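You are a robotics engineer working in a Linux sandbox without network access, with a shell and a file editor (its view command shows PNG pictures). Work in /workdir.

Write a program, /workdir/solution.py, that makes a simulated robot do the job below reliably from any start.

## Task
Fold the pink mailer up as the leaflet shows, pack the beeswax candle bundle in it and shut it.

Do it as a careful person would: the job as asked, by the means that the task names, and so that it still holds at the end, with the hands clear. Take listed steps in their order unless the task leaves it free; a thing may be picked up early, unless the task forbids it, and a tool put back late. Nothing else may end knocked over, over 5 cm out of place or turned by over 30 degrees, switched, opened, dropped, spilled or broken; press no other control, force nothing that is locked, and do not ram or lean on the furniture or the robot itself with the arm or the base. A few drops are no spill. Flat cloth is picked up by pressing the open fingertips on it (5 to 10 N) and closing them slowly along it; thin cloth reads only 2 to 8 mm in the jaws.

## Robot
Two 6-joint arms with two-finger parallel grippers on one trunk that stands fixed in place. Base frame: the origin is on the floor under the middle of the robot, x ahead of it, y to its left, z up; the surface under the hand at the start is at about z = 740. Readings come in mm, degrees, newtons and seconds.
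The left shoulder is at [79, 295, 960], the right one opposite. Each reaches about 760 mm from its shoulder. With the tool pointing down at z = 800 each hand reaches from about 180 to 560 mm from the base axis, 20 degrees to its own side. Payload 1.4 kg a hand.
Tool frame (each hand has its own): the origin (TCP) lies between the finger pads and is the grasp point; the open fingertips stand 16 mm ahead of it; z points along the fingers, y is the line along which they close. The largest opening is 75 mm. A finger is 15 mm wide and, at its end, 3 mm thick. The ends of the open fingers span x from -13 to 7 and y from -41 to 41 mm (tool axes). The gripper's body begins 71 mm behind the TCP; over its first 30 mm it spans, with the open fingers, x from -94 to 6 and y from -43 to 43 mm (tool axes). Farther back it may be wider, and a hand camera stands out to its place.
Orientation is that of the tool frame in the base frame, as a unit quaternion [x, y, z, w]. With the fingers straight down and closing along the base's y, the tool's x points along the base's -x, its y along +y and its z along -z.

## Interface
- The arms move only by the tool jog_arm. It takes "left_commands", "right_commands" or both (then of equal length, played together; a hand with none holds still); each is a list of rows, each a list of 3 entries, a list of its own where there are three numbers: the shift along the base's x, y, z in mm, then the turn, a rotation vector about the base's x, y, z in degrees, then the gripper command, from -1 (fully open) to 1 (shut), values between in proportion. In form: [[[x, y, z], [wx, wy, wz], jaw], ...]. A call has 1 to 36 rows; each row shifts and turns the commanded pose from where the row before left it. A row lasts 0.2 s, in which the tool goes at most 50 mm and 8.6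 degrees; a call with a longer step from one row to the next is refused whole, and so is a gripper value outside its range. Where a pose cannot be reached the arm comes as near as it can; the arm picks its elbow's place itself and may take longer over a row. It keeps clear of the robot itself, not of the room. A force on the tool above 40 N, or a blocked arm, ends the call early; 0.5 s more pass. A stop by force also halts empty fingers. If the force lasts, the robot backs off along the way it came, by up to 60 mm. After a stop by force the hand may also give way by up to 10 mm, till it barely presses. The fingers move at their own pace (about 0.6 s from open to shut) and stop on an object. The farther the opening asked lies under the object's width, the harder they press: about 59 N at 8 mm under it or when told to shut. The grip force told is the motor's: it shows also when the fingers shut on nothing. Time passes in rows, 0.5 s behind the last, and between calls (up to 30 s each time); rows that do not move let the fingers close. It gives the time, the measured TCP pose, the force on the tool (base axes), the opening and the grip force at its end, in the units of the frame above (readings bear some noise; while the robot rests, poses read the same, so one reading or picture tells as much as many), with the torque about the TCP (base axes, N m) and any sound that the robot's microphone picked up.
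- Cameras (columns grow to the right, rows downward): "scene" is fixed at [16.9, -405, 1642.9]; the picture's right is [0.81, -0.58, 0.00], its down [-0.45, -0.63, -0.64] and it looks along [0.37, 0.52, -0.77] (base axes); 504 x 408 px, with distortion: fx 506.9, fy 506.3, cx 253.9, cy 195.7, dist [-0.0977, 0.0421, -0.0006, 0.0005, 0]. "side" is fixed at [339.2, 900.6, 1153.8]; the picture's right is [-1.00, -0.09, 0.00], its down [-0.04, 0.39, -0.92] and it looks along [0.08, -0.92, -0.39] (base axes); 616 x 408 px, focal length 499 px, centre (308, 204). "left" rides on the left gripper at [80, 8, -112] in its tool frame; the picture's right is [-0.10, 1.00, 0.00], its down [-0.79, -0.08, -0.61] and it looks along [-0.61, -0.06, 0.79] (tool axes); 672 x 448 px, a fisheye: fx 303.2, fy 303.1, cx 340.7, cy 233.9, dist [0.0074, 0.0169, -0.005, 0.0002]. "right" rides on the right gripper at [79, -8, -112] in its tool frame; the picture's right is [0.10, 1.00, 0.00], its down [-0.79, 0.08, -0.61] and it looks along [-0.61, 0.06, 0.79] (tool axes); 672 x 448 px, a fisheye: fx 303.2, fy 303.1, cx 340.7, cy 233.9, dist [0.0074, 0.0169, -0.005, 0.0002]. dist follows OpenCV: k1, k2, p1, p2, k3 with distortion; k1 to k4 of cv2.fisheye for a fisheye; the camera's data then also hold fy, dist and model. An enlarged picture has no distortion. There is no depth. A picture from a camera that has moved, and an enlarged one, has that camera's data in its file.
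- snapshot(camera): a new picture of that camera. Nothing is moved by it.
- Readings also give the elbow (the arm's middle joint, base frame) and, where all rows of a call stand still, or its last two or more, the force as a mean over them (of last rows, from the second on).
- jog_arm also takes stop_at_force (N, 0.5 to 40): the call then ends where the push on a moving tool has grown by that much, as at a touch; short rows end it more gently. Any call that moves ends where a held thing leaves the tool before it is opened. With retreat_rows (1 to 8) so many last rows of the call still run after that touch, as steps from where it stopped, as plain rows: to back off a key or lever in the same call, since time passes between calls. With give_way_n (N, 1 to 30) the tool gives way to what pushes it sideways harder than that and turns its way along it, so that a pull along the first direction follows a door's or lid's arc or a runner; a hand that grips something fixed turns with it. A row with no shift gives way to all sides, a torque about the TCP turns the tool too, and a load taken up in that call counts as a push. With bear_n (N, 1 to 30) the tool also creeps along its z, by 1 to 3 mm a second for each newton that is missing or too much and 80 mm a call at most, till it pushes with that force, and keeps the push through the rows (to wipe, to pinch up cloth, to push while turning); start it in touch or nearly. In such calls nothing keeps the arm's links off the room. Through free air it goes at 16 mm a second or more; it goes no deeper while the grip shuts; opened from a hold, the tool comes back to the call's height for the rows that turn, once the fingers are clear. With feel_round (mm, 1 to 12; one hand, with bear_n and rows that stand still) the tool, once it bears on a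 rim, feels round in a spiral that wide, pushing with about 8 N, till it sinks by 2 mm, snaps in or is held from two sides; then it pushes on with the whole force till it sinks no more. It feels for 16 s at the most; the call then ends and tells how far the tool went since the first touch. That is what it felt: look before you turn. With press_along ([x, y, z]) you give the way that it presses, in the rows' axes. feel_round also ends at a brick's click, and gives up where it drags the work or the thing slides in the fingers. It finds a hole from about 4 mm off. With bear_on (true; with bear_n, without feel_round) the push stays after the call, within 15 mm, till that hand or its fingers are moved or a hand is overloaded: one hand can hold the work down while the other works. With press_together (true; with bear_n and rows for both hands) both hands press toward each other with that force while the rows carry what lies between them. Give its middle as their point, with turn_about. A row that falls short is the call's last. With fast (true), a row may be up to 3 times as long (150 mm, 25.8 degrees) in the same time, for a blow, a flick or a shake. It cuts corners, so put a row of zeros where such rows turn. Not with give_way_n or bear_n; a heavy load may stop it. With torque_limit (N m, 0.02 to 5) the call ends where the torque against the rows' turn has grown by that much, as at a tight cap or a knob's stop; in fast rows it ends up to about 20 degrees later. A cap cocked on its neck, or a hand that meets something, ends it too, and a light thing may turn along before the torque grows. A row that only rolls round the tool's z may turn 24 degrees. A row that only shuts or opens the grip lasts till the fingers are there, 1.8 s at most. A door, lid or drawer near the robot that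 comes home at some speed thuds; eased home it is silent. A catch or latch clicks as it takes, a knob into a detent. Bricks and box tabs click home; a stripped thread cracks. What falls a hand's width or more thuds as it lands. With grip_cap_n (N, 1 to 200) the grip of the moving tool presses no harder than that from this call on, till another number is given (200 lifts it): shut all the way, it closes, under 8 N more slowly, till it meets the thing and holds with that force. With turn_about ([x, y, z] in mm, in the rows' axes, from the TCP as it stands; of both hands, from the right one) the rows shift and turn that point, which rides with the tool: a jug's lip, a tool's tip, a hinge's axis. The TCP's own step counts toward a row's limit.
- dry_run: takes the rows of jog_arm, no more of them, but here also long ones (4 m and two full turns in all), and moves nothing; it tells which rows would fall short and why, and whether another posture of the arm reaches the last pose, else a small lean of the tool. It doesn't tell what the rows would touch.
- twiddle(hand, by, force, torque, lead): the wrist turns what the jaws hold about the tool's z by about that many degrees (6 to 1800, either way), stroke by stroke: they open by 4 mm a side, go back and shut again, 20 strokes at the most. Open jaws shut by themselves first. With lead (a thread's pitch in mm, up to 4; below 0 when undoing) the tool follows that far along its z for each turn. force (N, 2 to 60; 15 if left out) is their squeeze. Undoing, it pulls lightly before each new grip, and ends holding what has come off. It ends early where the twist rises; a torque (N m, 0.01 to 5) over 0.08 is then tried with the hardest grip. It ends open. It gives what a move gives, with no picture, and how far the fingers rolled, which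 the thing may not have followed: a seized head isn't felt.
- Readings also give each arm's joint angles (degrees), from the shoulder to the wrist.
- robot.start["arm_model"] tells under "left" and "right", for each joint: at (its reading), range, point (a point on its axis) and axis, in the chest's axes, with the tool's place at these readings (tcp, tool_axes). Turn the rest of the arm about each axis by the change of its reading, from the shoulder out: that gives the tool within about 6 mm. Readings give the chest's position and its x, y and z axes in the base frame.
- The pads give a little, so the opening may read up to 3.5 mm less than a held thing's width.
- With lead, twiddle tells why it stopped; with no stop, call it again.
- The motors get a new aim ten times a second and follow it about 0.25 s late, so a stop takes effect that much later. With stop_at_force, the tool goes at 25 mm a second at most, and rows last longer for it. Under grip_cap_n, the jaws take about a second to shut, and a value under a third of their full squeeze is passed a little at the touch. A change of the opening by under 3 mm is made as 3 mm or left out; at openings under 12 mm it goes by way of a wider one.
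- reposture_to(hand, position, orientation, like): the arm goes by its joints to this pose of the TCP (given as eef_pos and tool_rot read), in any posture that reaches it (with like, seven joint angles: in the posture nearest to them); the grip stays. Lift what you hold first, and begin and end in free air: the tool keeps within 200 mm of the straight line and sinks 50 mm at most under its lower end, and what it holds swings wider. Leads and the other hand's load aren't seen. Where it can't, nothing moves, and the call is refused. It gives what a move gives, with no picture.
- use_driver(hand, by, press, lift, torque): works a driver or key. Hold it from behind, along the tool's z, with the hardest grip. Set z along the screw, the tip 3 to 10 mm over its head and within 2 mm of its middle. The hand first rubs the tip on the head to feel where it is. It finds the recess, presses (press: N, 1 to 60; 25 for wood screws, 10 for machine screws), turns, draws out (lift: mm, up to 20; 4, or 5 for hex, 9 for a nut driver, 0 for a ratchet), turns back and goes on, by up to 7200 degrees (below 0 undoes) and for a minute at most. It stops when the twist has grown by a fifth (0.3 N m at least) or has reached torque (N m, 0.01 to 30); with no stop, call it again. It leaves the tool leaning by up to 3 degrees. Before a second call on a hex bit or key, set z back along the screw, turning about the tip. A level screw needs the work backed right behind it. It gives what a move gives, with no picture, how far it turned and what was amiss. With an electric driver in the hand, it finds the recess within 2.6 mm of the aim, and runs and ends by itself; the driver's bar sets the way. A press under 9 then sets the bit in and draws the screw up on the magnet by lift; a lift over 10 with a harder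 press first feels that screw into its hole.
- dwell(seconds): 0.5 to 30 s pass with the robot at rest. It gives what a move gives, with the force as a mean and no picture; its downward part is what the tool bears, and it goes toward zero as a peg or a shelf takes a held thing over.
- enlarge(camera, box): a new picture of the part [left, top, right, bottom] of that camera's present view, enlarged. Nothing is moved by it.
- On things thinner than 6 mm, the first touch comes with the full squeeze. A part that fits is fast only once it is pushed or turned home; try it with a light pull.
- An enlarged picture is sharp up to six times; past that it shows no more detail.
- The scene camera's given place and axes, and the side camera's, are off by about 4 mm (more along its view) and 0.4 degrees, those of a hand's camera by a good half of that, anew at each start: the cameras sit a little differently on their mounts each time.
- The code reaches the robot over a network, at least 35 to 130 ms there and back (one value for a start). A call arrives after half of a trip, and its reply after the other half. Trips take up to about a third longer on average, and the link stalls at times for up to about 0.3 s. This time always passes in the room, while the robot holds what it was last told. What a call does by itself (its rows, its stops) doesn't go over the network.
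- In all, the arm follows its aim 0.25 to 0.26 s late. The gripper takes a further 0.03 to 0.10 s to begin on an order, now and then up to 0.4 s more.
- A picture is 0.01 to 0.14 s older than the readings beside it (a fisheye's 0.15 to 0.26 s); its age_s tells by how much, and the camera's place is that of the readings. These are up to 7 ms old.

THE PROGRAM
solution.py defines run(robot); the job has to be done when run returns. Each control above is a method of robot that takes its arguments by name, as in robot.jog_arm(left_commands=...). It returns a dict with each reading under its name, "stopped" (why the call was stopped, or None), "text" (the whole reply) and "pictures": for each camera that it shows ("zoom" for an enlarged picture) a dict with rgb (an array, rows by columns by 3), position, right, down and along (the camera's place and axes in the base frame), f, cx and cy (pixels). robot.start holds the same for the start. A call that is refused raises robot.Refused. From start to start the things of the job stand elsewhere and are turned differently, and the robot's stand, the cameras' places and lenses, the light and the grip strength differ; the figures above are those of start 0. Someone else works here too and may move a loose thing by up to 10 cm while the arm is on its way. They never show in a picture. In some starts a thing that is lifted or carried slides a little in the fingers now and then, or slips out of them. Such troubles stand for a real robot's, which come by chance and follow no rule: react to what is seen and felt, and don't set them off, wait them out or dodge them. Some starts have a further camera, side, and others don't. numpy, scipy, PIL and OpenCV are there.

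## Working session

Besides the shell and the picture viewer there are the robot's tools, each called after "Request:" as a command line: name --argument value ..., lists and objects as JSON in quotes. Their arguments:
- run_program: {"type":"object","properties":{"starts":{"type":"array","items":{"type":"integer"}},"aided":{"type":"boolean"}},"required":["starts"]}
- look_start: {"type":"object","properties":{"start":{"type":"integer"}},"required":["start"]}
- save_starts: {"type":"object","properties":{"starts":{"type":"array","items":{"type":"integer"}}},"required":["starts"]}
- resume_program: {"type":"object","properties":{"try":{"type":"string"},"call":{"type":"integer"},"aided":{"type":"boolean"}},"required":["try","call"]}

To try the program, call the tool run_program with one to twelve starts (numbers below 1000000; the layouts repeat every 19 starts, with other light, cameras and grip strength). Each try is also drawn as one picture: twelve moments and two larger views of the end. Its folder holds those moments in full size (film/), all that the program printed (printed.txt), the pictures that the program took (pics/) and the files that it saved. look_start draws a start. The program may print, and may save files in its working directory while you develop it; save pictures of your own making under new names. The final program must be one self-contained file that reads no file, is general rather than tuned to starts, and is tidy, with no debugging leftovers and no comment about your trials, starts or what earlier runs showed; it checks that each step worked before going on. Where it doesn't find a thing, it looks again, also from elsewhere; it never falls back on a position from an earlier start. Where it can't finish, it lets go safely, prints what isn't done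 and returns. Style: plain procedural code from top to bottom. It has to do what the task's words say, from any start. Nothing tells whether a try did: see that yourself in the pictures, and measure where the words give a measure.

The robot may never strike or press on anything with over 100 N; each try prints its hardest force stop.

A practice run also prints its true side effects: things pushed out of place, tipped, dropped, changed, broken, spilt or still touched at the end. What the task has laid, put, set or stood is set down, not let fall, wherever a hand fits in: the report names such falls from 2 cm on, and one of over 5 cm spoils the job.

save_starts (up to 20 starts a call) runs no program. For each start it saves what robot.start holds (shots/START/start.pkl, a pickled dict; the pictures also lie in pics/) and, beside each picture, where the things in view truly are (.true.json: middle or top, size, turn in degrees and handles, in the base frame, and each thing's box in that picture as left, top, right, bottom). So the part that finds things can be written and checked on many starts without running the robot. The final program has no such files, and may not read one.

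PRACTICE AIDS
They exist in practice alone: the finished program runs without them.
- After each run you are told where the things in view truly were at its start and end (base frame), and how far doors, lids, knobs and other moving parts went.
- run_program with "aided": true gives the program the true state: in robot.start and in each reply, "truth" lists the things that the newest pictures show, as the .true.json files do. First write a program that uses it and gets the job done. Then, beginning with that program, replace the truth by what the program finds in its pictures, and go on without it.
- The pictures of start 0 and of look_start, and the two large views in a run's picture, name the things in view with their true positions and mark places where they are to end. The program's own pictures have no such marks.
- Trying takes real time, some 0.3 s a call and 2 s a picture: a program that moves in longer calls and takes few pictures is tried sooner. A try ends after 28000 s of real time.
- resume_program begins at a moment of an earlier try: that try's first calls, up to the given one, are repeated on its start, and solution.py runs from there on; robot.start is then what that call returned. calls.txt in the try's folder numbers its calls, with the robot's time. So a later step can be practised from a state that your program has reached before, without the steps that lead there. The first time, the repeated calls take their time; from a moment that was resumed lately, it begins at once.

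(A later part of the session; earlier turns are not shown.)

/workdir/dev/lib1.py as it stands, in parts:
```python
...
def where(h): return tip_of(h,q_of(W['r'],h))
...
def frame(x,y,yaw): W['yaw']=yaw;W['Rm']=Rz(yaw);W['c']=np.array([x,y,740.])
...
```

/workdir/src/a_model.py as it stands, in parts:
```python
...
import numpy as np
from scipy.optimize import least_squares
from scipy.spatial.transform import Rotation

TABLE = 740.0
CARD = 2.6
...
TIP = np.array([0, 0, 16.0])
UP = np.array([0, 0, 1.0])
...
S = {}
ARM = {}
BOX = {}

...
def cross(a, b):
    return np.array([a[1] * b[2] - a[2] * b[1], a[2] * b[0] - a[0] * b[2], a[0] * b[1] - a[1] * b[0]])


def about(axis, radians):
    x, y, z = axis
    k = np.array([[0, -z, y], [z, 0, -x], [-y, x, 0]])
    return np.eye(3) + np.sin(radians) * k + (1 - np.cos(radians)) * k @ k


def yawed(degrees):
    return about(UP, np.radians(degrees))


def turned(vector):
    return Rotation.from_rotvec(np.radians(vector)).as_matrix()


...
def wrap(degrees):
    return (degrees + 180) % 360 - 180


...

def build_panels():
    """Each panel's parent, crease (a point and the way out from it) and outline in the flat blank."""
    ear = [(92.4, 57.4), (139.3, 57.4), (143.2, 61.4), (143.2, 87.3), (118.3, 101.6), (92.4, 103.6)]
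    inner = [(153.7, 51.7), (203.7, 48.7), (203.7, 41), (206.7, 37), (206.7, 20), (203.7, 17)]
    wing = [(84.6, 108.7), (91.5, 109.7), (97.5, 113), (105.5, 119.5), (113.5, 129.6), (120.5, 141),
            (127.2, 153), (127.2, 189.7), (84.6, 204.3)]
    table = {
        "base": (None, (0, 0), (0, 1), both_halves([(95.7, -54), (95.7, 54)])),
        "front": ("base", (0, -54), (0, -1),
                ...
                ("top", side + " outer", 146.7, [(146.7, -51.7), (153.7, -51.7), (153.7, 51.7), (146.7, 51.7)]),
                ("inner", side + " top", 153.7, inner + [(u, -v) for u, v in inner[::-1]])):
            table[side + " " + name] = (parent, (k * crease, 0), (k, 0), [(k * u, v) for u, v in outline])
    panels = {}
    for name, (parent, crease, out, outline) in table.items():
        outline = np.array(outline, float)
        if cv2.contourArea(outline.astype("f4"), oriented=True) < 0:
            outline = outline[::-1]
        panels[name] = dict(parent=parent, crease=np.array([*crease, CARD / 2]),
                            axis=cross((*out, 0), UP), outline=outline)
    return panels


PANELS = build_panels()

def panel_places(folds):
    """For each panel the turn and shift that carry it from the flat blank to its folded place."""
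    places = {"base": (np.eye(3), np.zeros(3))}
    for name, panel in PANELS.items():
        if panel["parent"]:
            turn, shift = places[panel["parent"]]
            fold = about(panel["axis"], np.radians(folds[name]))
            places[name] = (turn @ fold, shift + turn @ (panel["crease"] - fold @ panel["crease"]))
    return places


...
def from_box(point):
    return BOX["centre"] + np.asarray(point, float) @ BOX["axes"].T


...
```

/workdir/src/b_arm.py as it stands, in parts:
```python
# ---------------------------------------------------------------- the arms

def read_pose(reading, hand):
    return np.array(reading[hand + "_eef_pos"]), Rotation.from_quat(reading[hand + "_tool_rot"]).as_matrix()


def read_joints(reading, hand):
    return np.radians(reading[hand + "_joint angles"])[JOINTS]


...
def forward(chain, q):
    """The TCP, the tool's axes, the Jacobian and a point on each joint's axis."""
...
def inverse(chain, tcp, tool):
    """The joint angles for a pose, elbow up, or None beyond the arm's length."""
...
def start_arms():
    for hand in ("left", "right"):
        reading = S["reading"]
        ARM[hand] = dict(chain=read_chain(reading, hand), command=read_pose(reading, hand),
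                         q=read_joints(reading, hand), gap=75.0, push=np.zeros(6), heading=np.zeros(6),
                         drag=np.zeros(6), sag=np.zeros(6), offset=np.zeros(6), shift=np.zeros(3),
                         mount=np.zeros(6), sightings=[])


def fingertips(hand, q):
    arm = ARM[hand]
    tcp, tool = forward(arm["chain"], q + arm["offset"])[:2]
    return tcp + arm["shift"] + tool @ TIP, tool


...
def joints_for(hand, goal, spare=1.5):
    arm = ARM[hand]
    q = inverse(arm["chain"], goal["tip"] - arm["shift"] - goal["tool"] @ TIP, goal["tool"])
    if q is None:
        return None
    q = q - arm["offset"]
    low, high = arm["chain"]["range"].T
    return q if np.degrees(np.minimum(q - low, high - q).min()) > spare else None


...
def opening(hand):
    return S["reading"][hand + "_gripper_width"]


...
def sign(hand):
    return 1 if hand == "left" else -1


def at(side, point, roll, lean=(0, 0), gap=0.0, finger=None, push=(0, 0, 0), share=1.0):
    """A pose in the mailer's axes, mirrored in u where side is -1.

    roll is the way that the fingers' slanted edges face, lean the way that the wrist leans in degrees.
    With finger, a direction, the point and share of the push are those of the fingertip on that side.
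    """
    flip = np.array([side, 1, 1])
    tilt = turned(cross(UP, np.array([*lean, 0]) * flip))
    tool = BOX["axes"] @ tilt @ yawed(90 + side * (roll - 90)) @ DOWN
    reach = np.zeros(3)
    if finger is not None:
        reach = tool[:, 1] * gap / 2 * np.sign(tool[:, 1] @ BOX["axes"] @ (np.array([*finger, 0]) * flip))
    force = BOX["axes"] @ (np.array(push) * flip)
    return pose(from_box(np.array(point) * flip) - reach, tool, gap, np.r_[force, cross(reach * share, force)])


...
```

View /workdir/m.png

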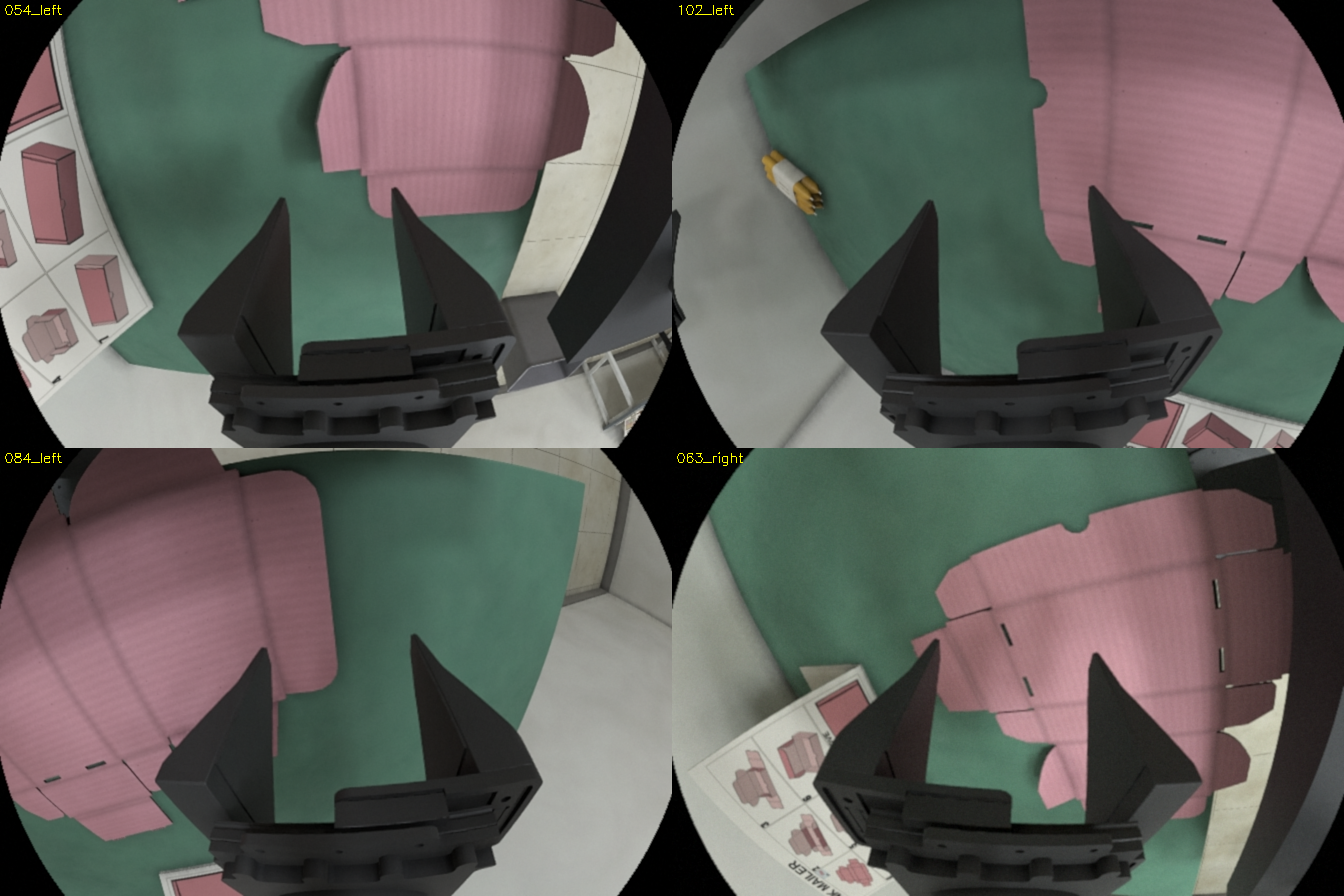

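```bash
cd /workdir; cp -r src src_old
python3 - <<'E'
s=open('src/a_model.py').read()
a=s.index('def panel_places');b=s.index('# ---------------------------------------------------------------- the arms')
new='''def rim_of(outline):
    """Points along an outline, about 5 mm apart, and the way along it at each."""
    points, ways = [], []
    for a, b in zip(outline, np.roll(outline, -1, 0)):
        length = np.linalg.norm(b - a)
        count = int(length / 5.5)
        points += [a + (b - a) * (k + 0.5) / count for k in range(count)]
        ways += [(b - a) / length] * count
    return np.c_[points, np.full(len(points), CARD / 2)], np.c_[ways, np.zeros(len(ways))]


def hinges_of(name):
    """The panels whose creases carry this panel, its own among them."""
    return [] if name == "base" else hinges_of(PANELS[name]["parent"]) + [name]


def panel_places():
    """For each panel the turn and shift that carry it from the flat blank to where it is in the base frame."""
    places = {"base": box_frame()}
    for name, panel in PANELS.items():
        if panel["parent"]:
            turn, shift = places[panel["parent"]]
            fold = about(panel["axis"], np.radians(angle(name)))
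            places[name] = (turn @ fold, shift + turn @ (panel["crease"] - fold @ panel["crease"]))
    return places


# ---------------------------------------------------------------- what is believed

def start_belief():
    """One vector with a covariance holds the mailer's place and folds and the errors of cameras and arms."""
    spreads = {"place": [300, 300, 100], **{name: [0.5] for name in PANELS if name != "base"}}
    for camera in ("scene", "side"):
        spreads[camera] = [3, 3, 6, 0.4, 0.4, 0.4]
    for hand in ("left", "right"):
        spreads.update({hand: [1.5, 1.5, 2.5, 0.25, 0.25, 0.25], hand + " joints": [1, 1.5, 2, 2.5, 2.5, 2.5],
                        hand + " shift": [6, 2, 2]})
    ends = np.cumsum([len(spread) for spread in spreads.values()])
    BELIEF.update(slot={name: slice(end - len(spread), end) for (name, spread), end in zip(spreads.items(), ends)},
                  mean=np.zeros(ends[-1]), cov=np.diag(np.concatenate(list(spreads.values())) ** 2.0))


def value(name):
    return BELIEF["mean"][BELIEF["slot"][name]]


def doubt(name):
    return np.sqrt(np.diag(BELIEF["cov"])[BELIEF["slot"][name]])


def expect(name, mean, spread):
    """Something has changed: it is now about there, within that spread."""
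    slot = BELIEF["slot"][name]
    BELIEF["mean"][slot] = mean
    BELIEF["cov"][slot, slot] += np.diag(np.ones(slot.stop - slot.start) * np.square(spread))


def angle(name):
    return value(name)[0]


def box_frame():
    x, y, yaw = value("place")
    return yawed(yaw), np.array([x, y, TABLE])


def from_box(point):
    axes, centre = box_frame()
    return centre + np.asarray(point, float) @ axes.T


def to_box(point):
    axes, centre = box_frame()
    return (point - centre) @ axes


'''
s=s[:a]+new+s[b:]
s=s.replace('BOX = {}','BELIEF = {}').replace('from scipy.optimize import least_squares\n','')
s=s.replace('''        panels[name] = dict(parent=parent, crease=np.array([*crease, CARD / 2]),
                            axis=cross((*out, 0), UP), outline=outline)
''','''        filled = cv2.fillPoly(np.zeros((1100, 1100), "u1"), [((outline + 275) * 32).astype("i4")], 1, shift=4)
        panels[name] = dict(parent=parent, crease=np.array([*crease, CARD / 2]), axis=cross((*out, 0), UP),
                            outline=outline, rim=rim_of(outline), filled=filled)
''')
a=s.index('def rim_of');b=s.index('def hinges_of')
rim=s[a:b];s=s[:a]+s[b:]
s=s.replace('def build_panels',rim+'def build_panels')
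open('src/a_model.py','w').write(s)
s=open('src/b_arm.py').read()
s=s.replace('''drag=np.zeros(6), sag=np.zeros(6), offset=np.zeros(6), shift=np.zeros(3),
                         mount=np.zeros(6), sightings=[])''','drag=np.zeros(6), sag=np.zeros(6))')
s=s.replace('''    arm = ARM[hand]
    tcp, tool = forward(arm["chain"], q + arm["offset"])[:2]
    return tcp + arm["shift"] + tool @ TIP, tool''','''    tcp, tool = forward(ARM[hand]["chain"], q + np.radians(value(hand + " joints")))[:2]
    return tcp + value(hand + " shift") + tool @ TIP, tool''')
s=s.replace('goal["tip"] - arm["shift"]','goal["tip"] - value(hand + " shift")').replace('q = q - arm["offset"]','q = q - np.radians(value(hand + " joints"))')
s=s.replace('''    flip = np.array([side, 1, 1])
''','''    flip, axes = np.array([side, 1, 1]), box_frame()[0]
''').replace('BOX["axes"]','axes')
open('src/b_arm.py','w').write(s)
E
cat > src/c_vision.py <<'E'
# ---------------------------------------------------------------- seeing

def take_picture(camera):
    """A camera's new picture with its redness, and its tint: above 0 on pink card, below 0 on the green table."""
    picture = dict(S["robot"].snapshot(camera=camera)["pictures"][camera], name=camera)
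    colours = cv2.GaussianBlur(picture["rgb"].astype("f4"), (0, 0), 0.7)
    red, green = colours[..., 0], colours[..., 1]
    picture.update(red=red.copy(), tint=(red - green) / (red + green + 20))
    if camera in ARM:
        picture["q"] = read_joints(S["reading"], camera)
    return picture


def screws(axes, points):
    """The motion of space (shift over turn) for a degree about each of these axes through its point."""
    return np.radians(np.c_[np.cross(points, axes), axes]).T


def camera_of(picture):
    """The camera's true place and axes, and how each part of the belief moves it."""
    name, slot = picture["name"], BELIEF["slot"]
    place = np.array(picture["position"])
    axes = Rotation.from_matrix(np.array([picture["right"], picture["down"], picture["along"]]).T).as_matrix()
    moves = np.zeros((6, len(BELIEF["mean"])))
    if name in ARM:
        tcp, tool = forward(ARM[name]["chain"], picture["q"])[:2]
        true_tcp, true_tool, jacobian, points = forward(ARM[name]["chain"],
                                                        picture["q"] + np.radians(value(name + " joints")))
        turn = true_tool @ tool.T
        place, axes = true_tcp + value(name + " shift") + turn @ (place - tcp), turn @ axes
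        moves[:, slot[name + " joints"]] = screws(jacobian[3:].T, points)
        moves[:, slot[name + " shift"]] = np.eye(6, 3)
    moves[:, slot[name]] = np.c_[np.r_[axes, np.zeros((3, 3))], screws(axes.T, place)]
    return place + axes @ value(name)[:3], axes @ turned(value(name)[3:]), moves


def project(picture, camera, points):
    seen = (points - camera[0]) @ camera[1]
    x, y, z = seen[..., 0], seen[..., 1], seen[..., 2]
    k = picture.get("dist") or [0] * 5
    if picture.get("model") == "fisheye":
        radius = np.hypot(x, y) + 1e-9
        off = np.minimum(np.arctan2(radius, z), 1.6)
        gain = off * np.polyval([*k[::-1], 1], off ** 2) / radius
        x, y = x * gain, y * gain
    else:
        x, y = x / np.maximum(z, 1), y / np.maximum(z, 1)
        square = np.minimum(x * x + y * y, 1)
        gain = np.polyval([k[4], k[1], k[0], 1], square)
        x, y = (x * gain + 2 * k[2] * x * y + k[3] * (square + 2 * x * x),
                y * gain + 2 * k[3] * x * y + k[2] * (square + 2 * y * y))
    return np.stack([x * picture["f"] + picture["cx"], y * picture.get("fy", picture["f"]) + picture["cy"]], -1)


def sample(image, pixels):
    return cv2.remap(image, pixels[..., 0].astype("f4"), pixels[..., 1].astype("f4"), cv2.INTER_LINEAR)


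def unit(vectors):
    return vectors / (np.linalg.norm(vectors, axis=-1, keepdims=True) + 1e-9)


def depth_to_card(places, eye, rays):
    """How far these rays go before they meet the mailer."""
    depth = np.full(len(rays), np.inf)
    for name, (turn, shift) in places.items():
        start, ways = (eye - shift) @ turn, rays @ turn
        for face in (0, CARD):
            far = (face - start[2]) / (ways[:, 2] + 1e-9)
            u, v = np.clip((start[:2] + far[:, None] * ways[:, :2] + 275) * 2 + 0.5, 0, 1099).astype(int).T
            depth = np.where((PANELS[name]["filled"][v, u] > 0) & (far > 0), np.minimum(depth, far), depth)
    return depth


def visible_rim(eye):
    """The rim points that an eye sees as edges: place, way outward, panel, and whether card lies behind."""
    places, parts = panel_places(), []
    for index, (name, (turn, shift)) in enumerate(places.items()):
        points, ways = PANELS[name]["rim"]
        outward = np.cross(ways, UP) @ turn.T
        points, ways = points @ turn.T + shift, ways @ turn.T
        across = unit(np.cross(ways, points - eye))
        across *= np.sign((across * outward).sum(1))[:, None]
        points = points + np.sign(across @ turn[:, 2])[:, None] * turn[:, 2] * CARD / 2
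        parts.append(np.c_[points, across, np.full(len(points), index)])
    parts = np.vstack(parts)
    points, across, panel = parts[:, :3], parts[:, 3:6], parts[:, 6].astype(int)
    beyond = np.minimum(*[depth_to_card(places, eye, unit(points + step * across - eye)) for step in (1.2, 4.5)])
    edge = beyond > np.linalg.norm(points - eye, axis=1) + 12
    return points[edge], across[edge], panel[edge], np.isfinite(beyond[edge])


def find_edges(picture, camera, rim, reach):
    """For each rim point its pixel and normal, the offset of the nearest fitting edge, and that edge's strength."""
    points, across, panel, backed = rim
    pixels = project(picture, camera, points)
    along = project(picture, camera, points + np.cross(across, unit(points - camera[0]))) - pixels
    normal = unit(along[:, ::-1] * [1, -1])
    normal *= np.sign(((project(picture, camera, points + across) - pixels) * normal).sum(1))[:, None]
    steps = np.arange(-np.ceil(reach.max()) - 4, np.ceil(reach.max()) + 4.1, 0.5)
    lines = pixels[:, None] + steps[:, None] * normal[:, None]
    tint, red = sample(picture["tint"], lines), np.log(sample(picture["red"], lines) + 20)
    fall = red[:, 7:-9] - red[:, 9:-7]
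    fall = np.where(backed[:, None], abs(fall), fall)
    fits = (tint[:, :-16] > 0.06) & np.where(backed[:, None], tint[:, 16:] > 0.06, tint[:, 16:] < -0.04)
    steps = steps[8:-8]
    peak = (fall >= np.roll(fall, 1, 1)) & (fall >= np.roll(fall, -1, 1)) & fits & (abs(steps) < reach[:, None])
    best = np.clip((fall * peak / (1 + (steps / reach[:, None]) ** 2)).argmax(1), 1, len(steps) - 2)
    before, top, after = (fall[np.arange(len(best)), best + k] for k in (-1, 0, 1))
    offset = steps[best] + 0.25 * np.clip((before - after) / np.minimum(before - 2 * top + after, -1e-6), -1, 1)
    return pixels, normal, offset, top * peak[np.arange(len(best)), best]


def edge_slopes(picture, camera, rim, normal):
    """By how many pixels each rim point moves along its normal with each part of the belief; pixels a mm."""
    points, panel, slot = rim[0], rim[2], BELIEF["slot"]
    pixels = project(picture, camera, points)
    pull = np.array([((project(picture, camera, points + way) - pixels) * normal).sum(1) for way in np.eye(3)]).T
    wrench = np.c_[pull, np.cross(points, pull)]
    slopes = -wrench @ camera[2]
    slopes[:, slot["place"]] = wrench @ np.c_[np.eye(6, 2), screws(UP[None], from_box((0, 0, 0)))]
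    for name, (turn, shift) in list(panel_places().items())[1:]:
        carried = np.array([name in hinges_of(child) for child in PANELS])[panel]
        hinge = screws((turn @ PANELS[name]["axis"])[None], turn @ PANELS[name]["crease"] + shift)
        slopes[:, slot[name]] = carried[:, None] * (wrench @ hinge)
    return slopes, np.linalg.norm(pull, axis=1)


def fit_edges(picture, prior, reaches):
    """Moves the belief so that the mailer's rim lies on the picture's edges; gives the new covariance."""
    cov, weights = BELIEF["cov"], np.linalg.inv(BELIEF["cov"])
    for widest in reaches:
        camera = camera_of(picture)
        rim = visible_rim(camera[0])
        pixels, normal = find_edges(picture, camera, rim, np.ones(len(rim[0])))[:2]
        slopes, scale = edge_slopes(picture, camera, rim, normal)
        reach = np.minimum(3 + 3 * np.sqrt(((slopes @ BELIEF["cov"]) * slopes).sum(1)), widest)
        offset, strength = find_edges(picture, camera, rim, reach)[2:]
        used = (strength > 0.025) & (~rim[3] | (widest < 7))
        slopes, offset = slopes[used], offset[used]
        noise = (0.7 + 0.6 * scale[used]) * (1 + rim[3][used])
        step = np.zeros(len(prior))
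        for _ in range(6):
            trust = 1 / (1 + ((offset - slopes @ step) / (0.3 + widest / 6)) ** 2) / noise ** 2
            cov = np.linalg.inv(weights + (slopes.T * trust) @ slopes)
            step = cov @ (slopes.T @ (trust * offset) + weights @ (prior - BELIEF["mean"]))
        BELIEF["mean"] += step
    return (cov + cov.T) / 2


def evidence(picture):
    """For each rim point in view 1 where the picture bears it out, -1 where it speaks against it; its panel."""
    camera = camera_of(picture)
    rim = visible_rim(camera[0])
    pixels, normal, offset, strength = find_edges(picture, camera, rim, np.full(len(rim[0]), 3.0))
    inside, outside = sample(picture["tint"], pixels[:, None] + normal[:, None] * [[-4], [4]]).T
    against = (inside < -0.04) | (outside > 0.06)
    return np.where(strength > 0.025, 1 - abs(offset) / 5, -1.0 * against) * np.where(rim[3], 0.4, 1), rim[2]


def scan_fold(picture, name):
    """Tries a fold at many angles and keeps the one that the picture and the expectation favour."""
    expected, spread = angle(name), doubt(name)[0]
    tries = expected + np.arange(-3 * spread, 3 * spread, 2.0)
    tries, scores = tries[(tries > -6) & (tries < 178)], []
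    for degrees in tries:
        value(name)[:] = degrees
        scores.append(evidence(picture)[0].sum() - ((degrees - expected) / spread) ** 2)
    value(name)[:] = tries[np.argmax(scores)]


def search_place(picture, span, turns):
    """Tries the mailer at many places round the expected one and keeps the best."""
    camera, (x, y, yaw) = camera_of(picture), value("place")
    grid = np.arange(-span, span + 1, 8.0)
    shifts = np.array(np.meshgrid(grid, grid, [0.0])).reshape(3, -1, 1).transpose(1, 2, 0)
    kind = cv2.blur((picture["tint"] > 0.06).astype("f4") - (picture["tint"] < -0.04), (3, 3))
    best = (-np.inf, x, y, yaw)
    for turn in turns:
        value("place")[:] = x, y, yaw + turn
        points, across, _, backed = visible_rim(camera[0])
        points, across = points[~backed][::4], across[~backed][::4]
        inside, outside = (sample(kind, project(picture, camera, points + step * across + shifts)) for step in (-7, 7))
        score = np.minimum(inside, -outside).sum(1) + 0.3 * np.minimum(inside, 0).sum(1)
        best = max(best, (score.max(), *(shifts[score.argmax(), 0, :2] + (x, y)), wrap(yaw + turn)))
    value("place")[:] = best[1:]


def see(picture):
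    """Brings the belief in line with a picture; leaves it as it was and gives False where the two do not agree."""
    prior = BELIEF["mean"].copy()
    if doubt("place")[0] > 25:
        search_place(picture, min(2.5 * doubt("place")[0], 300), np.arange(-1, 1, 1 / 45) * 180)
        if doubt("place")[0] > 200:
            prior = BELIEF["mean"].copy()
    fit_edges(picture, prior, (40, 25, 14, 8))
    for name in list(PANELS)[1:]:
        if doubt(name)[0] > 4:
            scan_fold(picture, name)
    cov = fit_edges(picture, prior, (8, 5, 3, 3))
    votes = evidence(picture)[0]
    S["votes"] = votes[votes > 0].sum(), -votes[votes < -0.5].sum()
    if S["votes"][0] < 25 + 2 * S["votes"][1]:
        BELIEF["mean"][:] = prior
        return False
    BELIEF["cov"] = cov
    return True


E
cat > dev/vtest.py <<'E'
import sys,pickle,json,time,glob,numpy as np,cv2
np.set_printoptions(precision=1,suppress=True,linewidth=200)
exec(''.join(open(f).read() for f in sorted(glob.glob('/workdir/src/[a-c]_*.py'))))
class R:
    def snapshot(s,camera): return dict(pictures={camera:s.p})
def load(png):
    p=json.load(open(png[:-4]+'.json'));p['rgb']=cv2.imread(png)[...,::-1].copy();return p
def begin(st):
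    S['robot']=R();S['start']=S['reading']=pickle.load(open(f'/workdir/shots/{st}/start.pkl','rb'));start_belief();start_arms()
def pic_of(cam,p):
    S['robot'].p=p;pic=take_picture(cam)
    if cam in ARM:
        s=S['start'];p0=s['pictures'][cam];tcp,tool=read_pose(s,cam);ax=lambda p:Rotation.from_matrix(np.array([p['right'],p['down'],p['along']]).T).as_matrix()
        T=ax(p)@ax(p0).T;pic['q']=inverse(ARM[cam]['chain'],np.array(p['position'])+T@(tcp-p0['position']),T@tool)
    return pic
def overlay(pic,k=1):
    im=cv2.resize(pic['rgb'][...,::-1].copy(),None,fx=k,fy=k);cam=camera_of(pic);rim=visible_rim(cam[0]);v=evidence(pic)[0]
    for p,e,b in zip(project(pic,cam,rim[0]),v,rim[3]):
        cv2.circle(im,tuple((np.clip((p+.5)*k-.5,-99,9999)*16).astype(int).tolist()),16,((255,255,0) if b else (0,255,0)) if e>0 else (0,0,255) if e<0 else (255,0,0),-1,cv2.LINE_AA,4)
    return im
if __name__=='__main__':
    for st in range(19):
        begin(st);expect('place',(350,120,0),0);t=time.time()
        T=[x for x in json.load(open(f'shots/{st}/pics/000_scene.true.json'))['things'] if x['name']=='pink mailer']
        ok=see(pic_of('scene',S['start']['pictures']['scene']))
        print(st,ok,np.array(S['votes']),value('place')-[*T[0]['centre'][:2],T[0]['yaw']] if T else value('place'),doubt('place'),round(time.time()-t,1))
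E
python3 dev/vtest.py
```

```text
Traceback (most recent call last):
  File "<stdin>", line 2, in <module>
ValueError: substring not found
Traceback (most recent call last):
  File "/workdir/dev/vtest.py", line 23, in <module>
    begin(st);expect('place',(350,120,0),0);t=time.time()
    ~~~~~^^^^
  File "/workdir/dev/vtest.py", line 9, in begin
    S['robot']=R();S['start']=S['reading']=pickle.load(open(f'/workdir/shots/{st}/start.pkl','rb'));start_belief();start_arms()
                                                                                                    ^^^^^^^^^^^^
NameError: name 'start_belief' is not defined
```

```bash
cd /workdir; python3 - <<'E'
s=open('src/a_model.py').read()
a=s.index('def panel_places')
new='''def hinges_of(name):
    """The panels whose creases carry this panel, its own among them."""
    return [] if name == "base" else hinges_of(PANELS[name]["parent"]) + [name]


def panel_places():
    """For each panel the turn and shift that carry it from the flat blank to where it is in the base frame."""
    places = {"base": box_frame()}
    for name, panel in PANELS.items():
        if panel["parent"]:
            turn, shift = places[panel["parent"]]
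            fold = about(panel["axis"], np.radians(angle(name)))
            places[name] = (turn @ fold, shift + turn @ (panel["crease"] - fold @ panel["crease"]))
    return places


# ---------------------------------------------------------------- what is believed

def start_belief():
    """One vector with a covariance holds the mailer's place and folds and the errors of cameras and arms."""
    spreads = {"place": [300, 300, 100], **{name: [0.5] for name in PANELS if name != "base"}}
    for camera in ("scene", "side"):
        spreads[camera] = [3, 3, 6, 0.4, 0.4, 0.4]
    for hand in ("left", "right"):
        spreads.update({hand: [1.5, 1.5, 2.5, 0.25, 0.25, 0.25], hand + " joints": [1, 1.5, 2, 2.5, 2.5, 2.5],
                        hand + " shift": [6, 2, 2]})
    ends = np.cumsum([len(spread) for spread in spreads.values()])
    BELIEF.update(slot={name: slice(end - len(spread), end) for (name, spread), end in zip(spreads.items(), ends)},
                  mean=np.zeros(ends[-1]), cov=np.diag(np.concatenate(list(spreads.values())) ** 2.0))


def value(name):
    return BELIEF["mean"][BELIEF["slot"][name]]


def doubt(name):
    return np.sqrt(np.diag(BELIEF["cov"])[BELIEF["slot"][name]])


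def expect(name, mean, spread):
    """Something has changed: it is now about there, within that spread."""
    slot = BELIEF["slot"][name]
    BELIEF["mean"][slot] = mean
    BELIEF["cov"][slot, slot] += np.diag(np.ones(slot.stop - slot.start) * np.square(spread))


def angle(name):
    return value(name)[0]


def box_frame():
    x, y, yaw = value("place")
    return yawed(yaw), np.array([x, y, TABLE])


def from_box(point):
    axes, centre = box_frame()
    return centre + np.asarray(point, float) @ axes.T


def to_box(point):
    axes, centre = box_frame()
    return (point - centre) @ axes


'''
s=s[:a]+new
s=s.replace('BOX = {}','BELIEF = {}').replace('from scipy.optimize import least_squares\n','')
s=s.replace('''        panels[name] = dict(parent=parent, crease=np.array([*crease, CARD / 2]),
                            axis=cross((*out, 0), UP), outline=outline)
''','''        filled = cv2.fillPoly(np.zeros((1100, 1100), "u1"), [((outline + 275) * 32).astype("i4")], 1, shift=4)
        panels[name] = dict(parent=parent, crease=np.array([*crease, CARD / 2]), axis=cross((*out, 0), UP),
                            outline=outline, rim=rim_of(outline), filled=filled)
''')
rim='''def rim_of(outline):
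    """Points along an outline, about 5 mm apart, and the way along it at each."""
    points, ways = [], []
    for a, b in zip(outline, np.roll(outline, -1, 0)):
        length = np.linalg.norm(b - a)
        count = int(length / 5.5)
        points += [a + (b - a) * (k + 0.5) / count for k in range(count)]
        ways += [(b - a) / length] * count
    return np.c_[points, np.full(len(points), CARD / 2)], np.c_[ways, np.zeros(len(ways))]


'''
s=s.replace('def build_panels',rim+'def build_panels')
open('src/a_model.py','w').write(s)
s=open('src/b_arm.py').read()
s=s.replace('''drag=np.zeros(6), sag=np.zeros(6), offset=np.zeros(6), shift=np.zeros(3),
                         mount=np.zeros(6), sightings=[])''','drag=np.zeros(6), sag=np.zeros(6))')
s=s.replace('''    arm = ARM[hand]
    tcp, tool = forward(arm["chain"], q + arm["offset"])[:2]
    return tcp + arm["shift"] + tool @ TIP, tool''','''    tcp, tool = forward(ARM[hand]["chain"], q + np.radians(value(hand + " joints")))[:2]
    return tcp + value(hand + " shift") + tool @ TIP, tool''')
s=s.replace('goal["tip"] - arm["shift"]','goal["tip"] - value(hand + " shift")').replace('q = q - arm["offset"]','q = q - np.radians(value(hand + " joints"))')
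s=s.replace('''    flip = np.array([side, 1, 1])
''','''    flip, axes = np.array([side, 1, 1]), box_frame()[0]
''').replace('BOX["axes"]','axes')
open('src/b_arm.py','w').write(s)
E
python3 dev/vtest.py
```

```text
Traceback (most recent call last):
  File "/workdir/dev/vtest.py", line 25, in <module>
    ok=see(pic_of('scene',S['start']['pictures']['scene']))
  File "<string>", line 604, in see
  File "<string>", line 594, in search_place
  File "<string>", line 594, in <genexpr>
  File "<string>", line 451, in project
ValueError: The truth value of an array with more than one element is ambiguous. Use a.any() or a.all()
```

```bash
cd /workdir; sed -i 's/k = picture.get("dist") or \[0\] \* 5/k = picture.get("dist", np.zeros(5))/' src/c_vision.py; python3 dev/vtest.py
```

```text
0 True [184.3   3. ] [ 0.4  5.4 -0.3] [6.5 6.2 0.4] 9.7
1 True [110.4   6. ] [ 2.9 -5.3  0.2] [6.9 7.4 0.4] 9.3
2 True [156.3  14. ] [ 3.   1.3 -0.3] [9.3 9.5 0.4] 9.7
3 True [171.4   5. ] [ 2.3 10.7  0.4] [7.2 6.8 0.4] 9.7
4 True [119.9   4. ] [ 2.4  4.8 -0.1] [7.  7.2 0.4] 6.7
5 True [212.5   9. ] [4.7 4.7 0.1] [7.1 6.5 0.4] 8.3
6 True [195.2   2. ] [-7.3 -3.7  0.3] [7.2 6.1 0.4] 9.6
7 True [134.5   5. ] [-2.2  8.8  0.1] [7.1 6.8 0.4] 9.7
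8 True [207.7   6. ] [4.8 5.7 0.3] [6.9 6.  0.4] 9.1
9 True [137.2  11. ] [-11.5   0.3  -0. ] [8.8 9.1 0.4] 10.3
10 True [160.7   4. ] [ 1.9 -0.6 -0.3] [7.1 6.6 0.4] 8.7
11 True [125.9   6. ] [ 8.9  1.2 -0. ] [10.2  9.4  0.4] 9.4
12 True [135.  10.] [-5.6  6.3  0.5] [6.8 7.  0.4] 10.7
13 True [203.3   4. ] [0.8 0.7 0.2] [6.7 6.4 0.4] 9.7
14 True [170.4   3. ] [-1.4  5.2 -0.3] [8.5 8.  0.4] 9.5
15 True [138.6   5. ] [-7.1  1.3  0.3] [7.7 7.4 0.4] 8.1
16 True [162.5   4. ] [ 6.2 -2.1  0.1] [6.2 5.7 0.4] 8.1
17 True [170.3   3. ] [-5.9  7.9  0.5] [6.9 7.3 0.4] 9.0
18 True [197.9   5. ] [-0.7  4.5 -0.2] [9.1 8.2 0.4] 5.6
```

```bash
cd /workdir; cat > dev/vt2.py <<'E'
exec(open('/workdir/dev/vtest.py').read().split("if __name__")[0])
begin(6);expect('place',(350,120,0),0);see(pic_of('scene',S['start']['pictures']['scene']))
ims=[]
def go(f,*names):
    cam=f.split('_')[-1][:-4];pic=pic_of(cam,load(f));t=time.time()
    for h in ARM: expect(h+' joints',value(h+' joints'),.1)
    ok=see(pic);print(f[-13:],ok,np.array(S['votes']),value('place'),doubt('place'),[(n,round(angle(n),1),round(doubt(n)[0],1)) for n in names],value(cam+' joints'),value(cam+' shift'),value(cam),round(time.time()-t,1));ims.append(overlay(pic))
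for f in sorted(glob.glob('runs/042_start6/pics/*left.png'))[:4]: go(f)
d='runs/049_start6/pics/'
expect('right wing',20,8);expect('place',value('place'),[3,3,1]);go(d+'045_left.png','right wing')
expect('right wing',45,8);expect('place',(300,60,0),[8,8,3]);go(d+'054_left.png','right wing')
for n in(58,61,63,66): go(d+f'0{n}_right.png','right wing')
expect('tuck',20,8);expect('place',value('place'),[3,3,1]);go(d+'084_left.png','tuck')
expect('front',20,8);expect('place',value('place'),[3,3,1]);go(d+'102_left.png','front')
cv2.imwrite('m.png',np.vstack([np.hstack([ims[5],ims[8]]),np.hstack(ims[-2:])]))
E
python3 dev/vt2.py; grep "cal left" runs/042_start6/printed.txt
```

```text
/000_left.png True [192.5   5. ] [317.2 266.6 -89.7] [5.6 4.1 0.4] [] [ 0.6  0.1  0.9 -0.7  1.4 -1.6] [-1.8 -0.2 -0.3] [-0.2 -0.2  0.2 -0.  -0.   0. ] 0.1
/003_left.png True [172.6   1. ] [315.6 264.8 -89.6] [5.4 3.5 0.4] [] [ 1.4 -0.3  0.8  0.1  1.5 -0.5] [-1.8  0.  -0.7] [ 0.9 -0.1  2.2 -0.1  0.  -0. ] 0.1
/006_left.png True [163.8   1. ] [320.3 267.4 -89.8] [4.9 3.2 0.4] [] [ 0.8  0.1  0.4 -0.6  1.1 -1.5] [-3.5 -0.3 -0.3] [1.4 1.  3.2 0.2 0.2 0.1] 0.1
/008_left.png True [151.   4.] [318.1 267.6 -89.8] [4.6 2.9 0.4] [] [ 0.6 -0.2  0.5 -0.1  1.1 -1.8] [-2.6 -0.3 -1.2] [0.7 0.5 3.9 0.2 0.2 0.1] 0.1
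/045_left.png True [59.8 -0. ] [316.6 268.  -89.6] [4.7 3.4 0.4] [('right wing', np.float64(18.1), np.float64(2.3))] [ 0.5  0.3  0.3 -0.3  1.1 -1.9] [-3.4 -0.4 -0.3] [1.1 0.7 3.9 0.2 0.2 0.1] 0.2
/054_left.png True [64.5  1. ] [285.2  55.3   0.3] [4.8 3.1 0.5] [('right wing', np.float64(50.5), np.float64(1.2))] [ 0.4  0.2  0.3 -0.5  1.1 -1.9] [-3.6 -0.4 -0.1] [1.1 0.4 4.4 0.2 0.2 0.1] 0.2
058_right.png True [119.6   7. ] [289.3  55.9   0.5] [4.2 2.8 0.4] [('right wing', np.float64(50.6), np.float64(1.2))] [ 0.4 -0.1  0.9 -2.5  2.   2.9] [-6.  -0.1 -0.4] [ 0.2 -0.4 -0.3 -0.  -0.   0. ] 0.1
061_right.png True [125.1   5. ] [290.2  55.9   0.6] [3.9 2.7 0.4] [('right wing', np.float64(50.0), np.float64(1.0))] [ 0.4 -0.   0.5 -2.4  2.2  2.6] [-7.2  0.  -0.3] [-0.1 -0.3  0.5  0.2  0.1  0.1] 0.1
063_right.png True [123.4  14. ] [290.1  56.5   0.5] [3.8 2.6 0.4] [('right wing', np.float64(49.7), np.float64(0.9))] [ 0.5  0.   0.7 -2.8  2.3  2.8] [-7.4 -0.2 -0.2] [-0.6  0.3  0.6  0.2  0.1  0.2] 0.1
066_right.png True [142.1  -0. ] [290.7  55.5   0.7] [3.7 2.4 0.4] [('right wing', np.float64(49.6), np.float64(0.8))] [ 0.4 -0.1  1.  -3.1  2.2  2.2] [-7.6  0.3 -0.1] [-1.1  0.6  0.2  0.2  0.1  0.2] 0.1
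/084_left.png True [90.4  5. ] [287.8  57.6   0.3] [4.  2.5 0.5] [('tuck', np.float64(16.0), np.float64(2.4))] [ 0.2  0.2  0.2 -0.4  1.4 -1.6] [ 0.  -0.9 -0.6] [0.8 0.4 4.4 0.2 0.2 0.2] 0.3
/102_left.png True [68.  2.] [287.8  58.7   0.6] [4.1 2.9 0.5] [('front', np.float64(1.8), np.float64(2.2))] [ 0.1  0.4  0.1 -0.6  1.3 -1.8] [-0.2 -1.  -0.5] [1.  0.3 4.5 0.2 0.2 0.1] 0.2
cal left 4 [ 0.6  0.   0.7 -0.6  1.2 -1.9 -2.9  0.4  0.9 -0.1  0.1  0.   1.4 -0.5 -0.1] res 0.56
```

View /workdir/m.png

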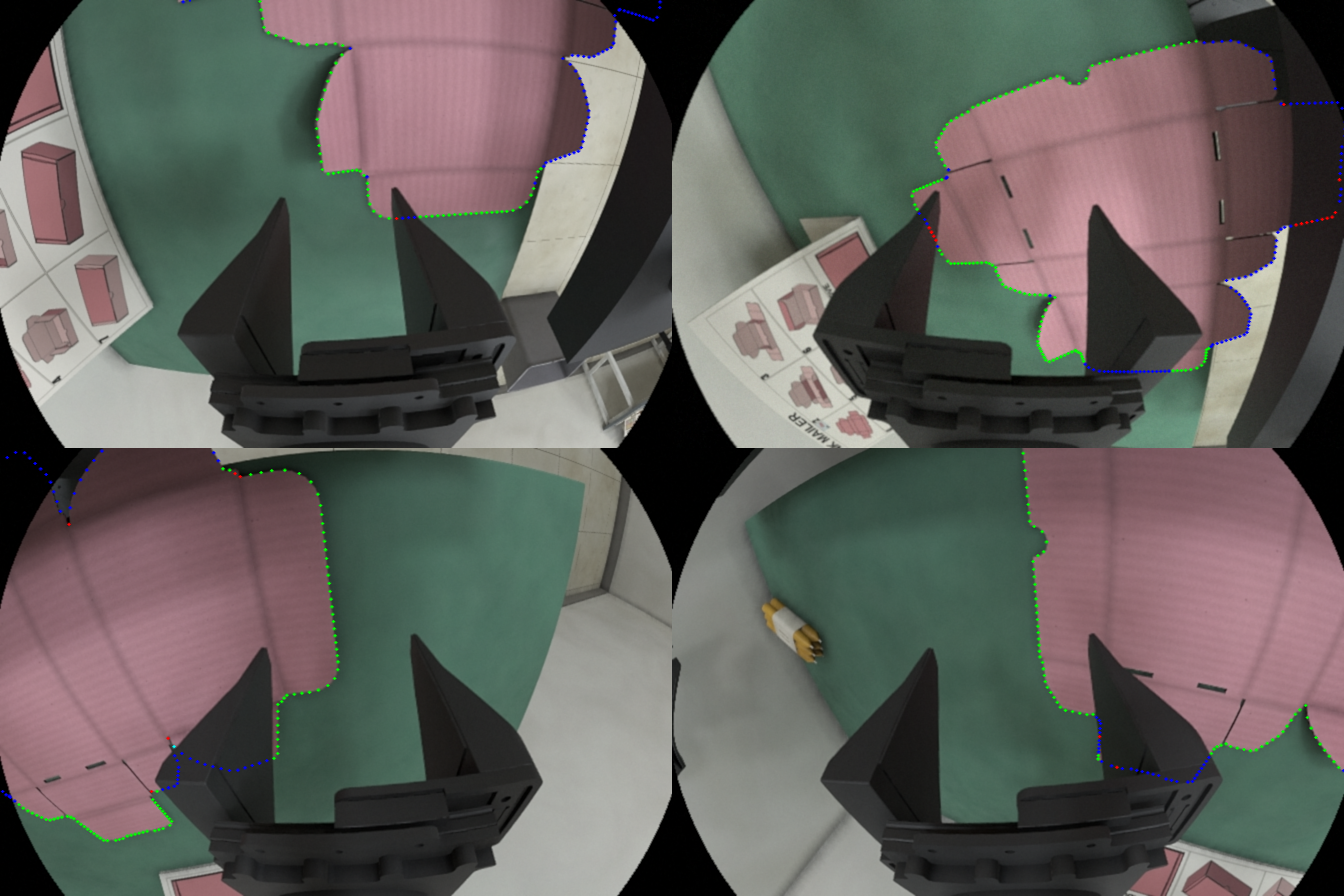

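```bash
cd /workdir; cat > dev/vt3.py <<'E'
exec(open('/workdir/dev/vtest.py').read().split("if __name__")[0])
from scipy.optimize import least_squares
def apex(pic,guess):
    g=np.mgrid[-16:16.1:.25,-14:14.1:.25][::-1].transpose(1,2,0)+guess
    im=sample(pic['rgb'].max(2).astype('f4'),g)
    dark=np.percentile(im,4);back=np.median(im[:16])
    m=(im<(dark+back)/2).astype('u1');n,l=cv2.connectedComponents(m);k=np.bincount(l[-1][l[-1]>0]).argmax();P=g[l==k]
    P=P[np.argsort(P[:,1])[:16*30]];return P.mean(0),back-dark
D=[];ims=[]
for st in range(19):
    begin(st)
    for h in ARM:
        p=S['start']['pictures'][h];pic=pic_of(h,p);cam=camera_of(pic);tcp,tool=read_pose(S['start'],h);w=S['start'][h+'_gripper_width']/2
        G=project(pic,cam,tcp+np.array([[0,-w-1.5,14],[0,w+1.5,14]])@tool.T);A=[apex(pic,g) for g in G];px=np.array([a[0] for a in A])
        d=(px-G);D.append(d.ravel())
        if st<4:
            for g,a in zip(G,px):
                x,y=g.astype(int);im=cv2.resize(p['rgb'][y-20:y+20,x-20:x+20,::-1],None,fx=5,fy=5,interpolation=cv2.INTER_CUBIC);cv2.circle(im,tuple(((a-[x-20,y-20]+.5)*5).astype(int).tolist()),2,(0,0,255),-1);ims.append(im)
        if st==6: print(h,d.ravel(),np.linalg.norm(G[0]-G[1]))
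D=np.array(D)
for k in(0,1):
    E=D[k::2];print(E.mean(0),E.std(0));print('sep',E[:,2]-E[:,0]);print('dy',E[:,3]-E[:,1])
cv2.imwrite('m.png',np.vstack([np.hstack(ims[:8]),np.hstack(ims[8:])]))
E
python3 dev/vt3.py
```

```text
left [-8.5 -7.2  1.  -8.2] 154.99938055103914
right [ 0.9 -6.3  7.7 -5.5] 154.13525966347092
[-3.8 -8.1  1.5 -9.4] [4.  2.6 4.5 2.5]
sep [ 7.3  5.   4.2  5.1  5.5 -0.4  9.5  5.4  7.9  5.2  5.  -1.   6.   7.3  8.6  6.7  3.6  9.9  0.7]
dy [-0.7 -6.  -0.9 -0.4 -0.7 -2.1 -1.  -0.8 -1.  -0.7 -1.4 -0.3 -1.5 -0.9 -1.3 -1.4 -0.  -1.2 -0.6]
[-1.9 -8.4  3.3 -7.7] [3.  3.1 2.6 3. ]
sep [ 4.8  0.8  7.3  3.4  1.1  2.9  6.8  7.4  6.4  3.3 11.   9.6  6.3  4.8  8.1  4.6  2.1  6.4  1.5]
dy [ 0.7  1.1  0.8  0.2  0.   0.3  0.8  0.9  0.4  0.2 -0.   2.2  1.3  0.1  0.8  0.8  0.7  1.1  0.1]
```

View /workdir/m.png

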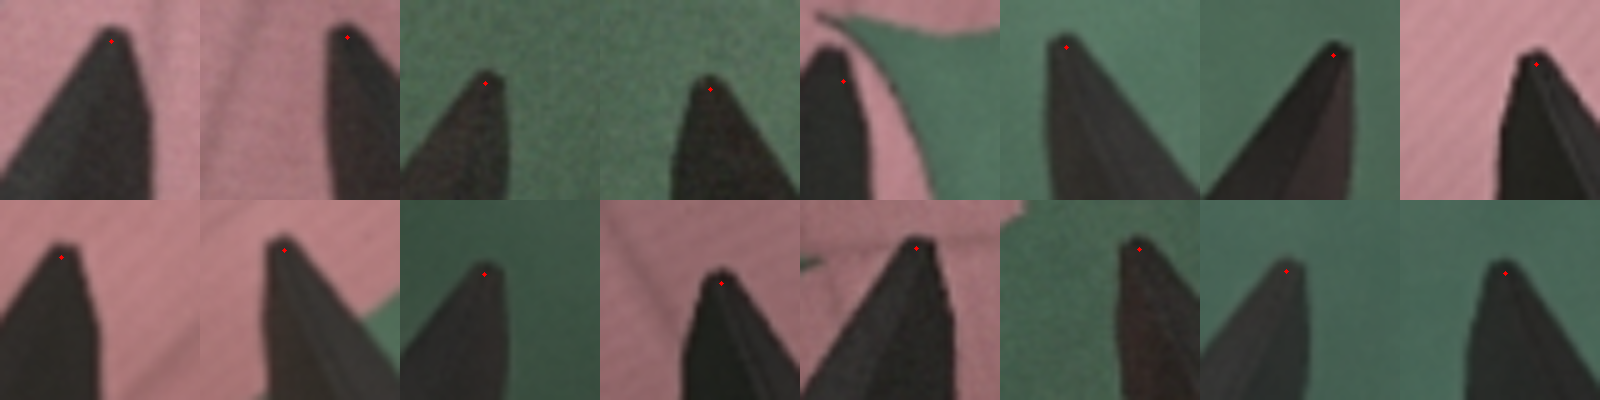

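```bash
cd /workdir; python3 - <<'E'
s=open('src/c_vision.py').read()
s+='''def fingertip_near(picture, pixel):
    """The middle of the dark fingertip's end near this pixel."""
    window = np.mgrid[-16:16:0.25, -14:14:0.25][::-1].transpose(1, 2, 0) + pixel
    light = sample(picture["rgb"].max(2).astype("f4"), window)
    dark = light < (np.percentile(light, 4) + np.percentile(light[:24], 10)) / 2
    blobs = cv2.connectedComponents(dark.astype("u1"))[1]
    return window[blobs == np.bincount(blobs[-1], dark[-1]).argmax()][:480].mean(0)


def see_fingertips(picture):
    """The open fingertips in a hand's picture tell how its camera sits on the hand."""
    hand, cov = picture["name"], BELIEF["cov"]
    tip, tool = fingertips(hand, picture["q"])
    ends = tip + np.array([(X0, k * (opening(hand) / 2 + Y0), Z0) for k in (-1, 1)]) @ tool.T
    expected = project(picture, camera_of(picture), ends)
    slopes = np.zeros((4, len(cov)))
    for k in np.arange(len(cov))[BELIEF["slot"][hand]]:
        BELIEF["mean"][k] += 1
        slopes[:, k] = (project(picture, camera_of(picture), ends) - expected).ravel()
        BELIEF["mean"][k] -= 1
    miss = np.array([fingertip_near(picture, pixel) - pixel for pixel in expected]).ravel()
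    weights = np.linalg.inv(slopes @ cov @ slopes.T + 1.2 * np.eye(4))
    if miss @ weights @ miss < 16:
        gain = cov @ slopes.T @ weights
        BELIEF["mean"] += gain @ miss
        BELIEF["cov"] = cov - gain @ slopes @ cov


'''
open('src/c_vision.py','w').write(s)
E
cat > dev/vt3.py <<'E'
exec(open('/workdir/dev/vtest.py').read().split("if __name__")[0])
from scipy.optimize import least_squares
D=[]
for st in range(19):
    begin(st)
    for h in ARM:
        p=S['start']['pictures'][h];pic=pic_of(h,p);cam=camera_of(pic);tip,tool=fingertips(h,pic['q']);w=opening(h)/2
        G=project(pic,cam,tip+np.array([[0,-w-2,1],[0,w+2,1]])@tool.T);D.append((pic,cam,tip,tool,w,np.array([fingertip_near(pic,g) for g in G])))
def f(x): return np.array([(project(p,c,t+np.array([[x[0],-w-x[1],x[2]],[x[0],w+x[1],x[2]]])@R.T)-px).ravel() for p,c,t,R,w,px in D])
for z in(-2,-1,0):
    s=least_squares(lambda x:f([*x,z]).ravel(),[0,0]);E=f([*s.x,z]);print(z,s.x.round(2),E.mean(0),E.std(0),(E[:,3]-E[:,1]).std())
E
python3 dev/vt3.py
```

```text
-2 [4.9 2.2] [ 0.2 -0.1  0.3  0.1] [3.5 2.8 3.7 2.7] 1.1179899656637218
-1 [4.3 2.5] [ 0.2 -0.1  0.3  0.1] [3.5 2.8 3.7 2.7] 1.1191975850847407
0 [3.7 2.8] [ 0.2 -0.1  0.3  0.1] [3.5 2.8 3.7 2.7] 1.120408412957553
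```

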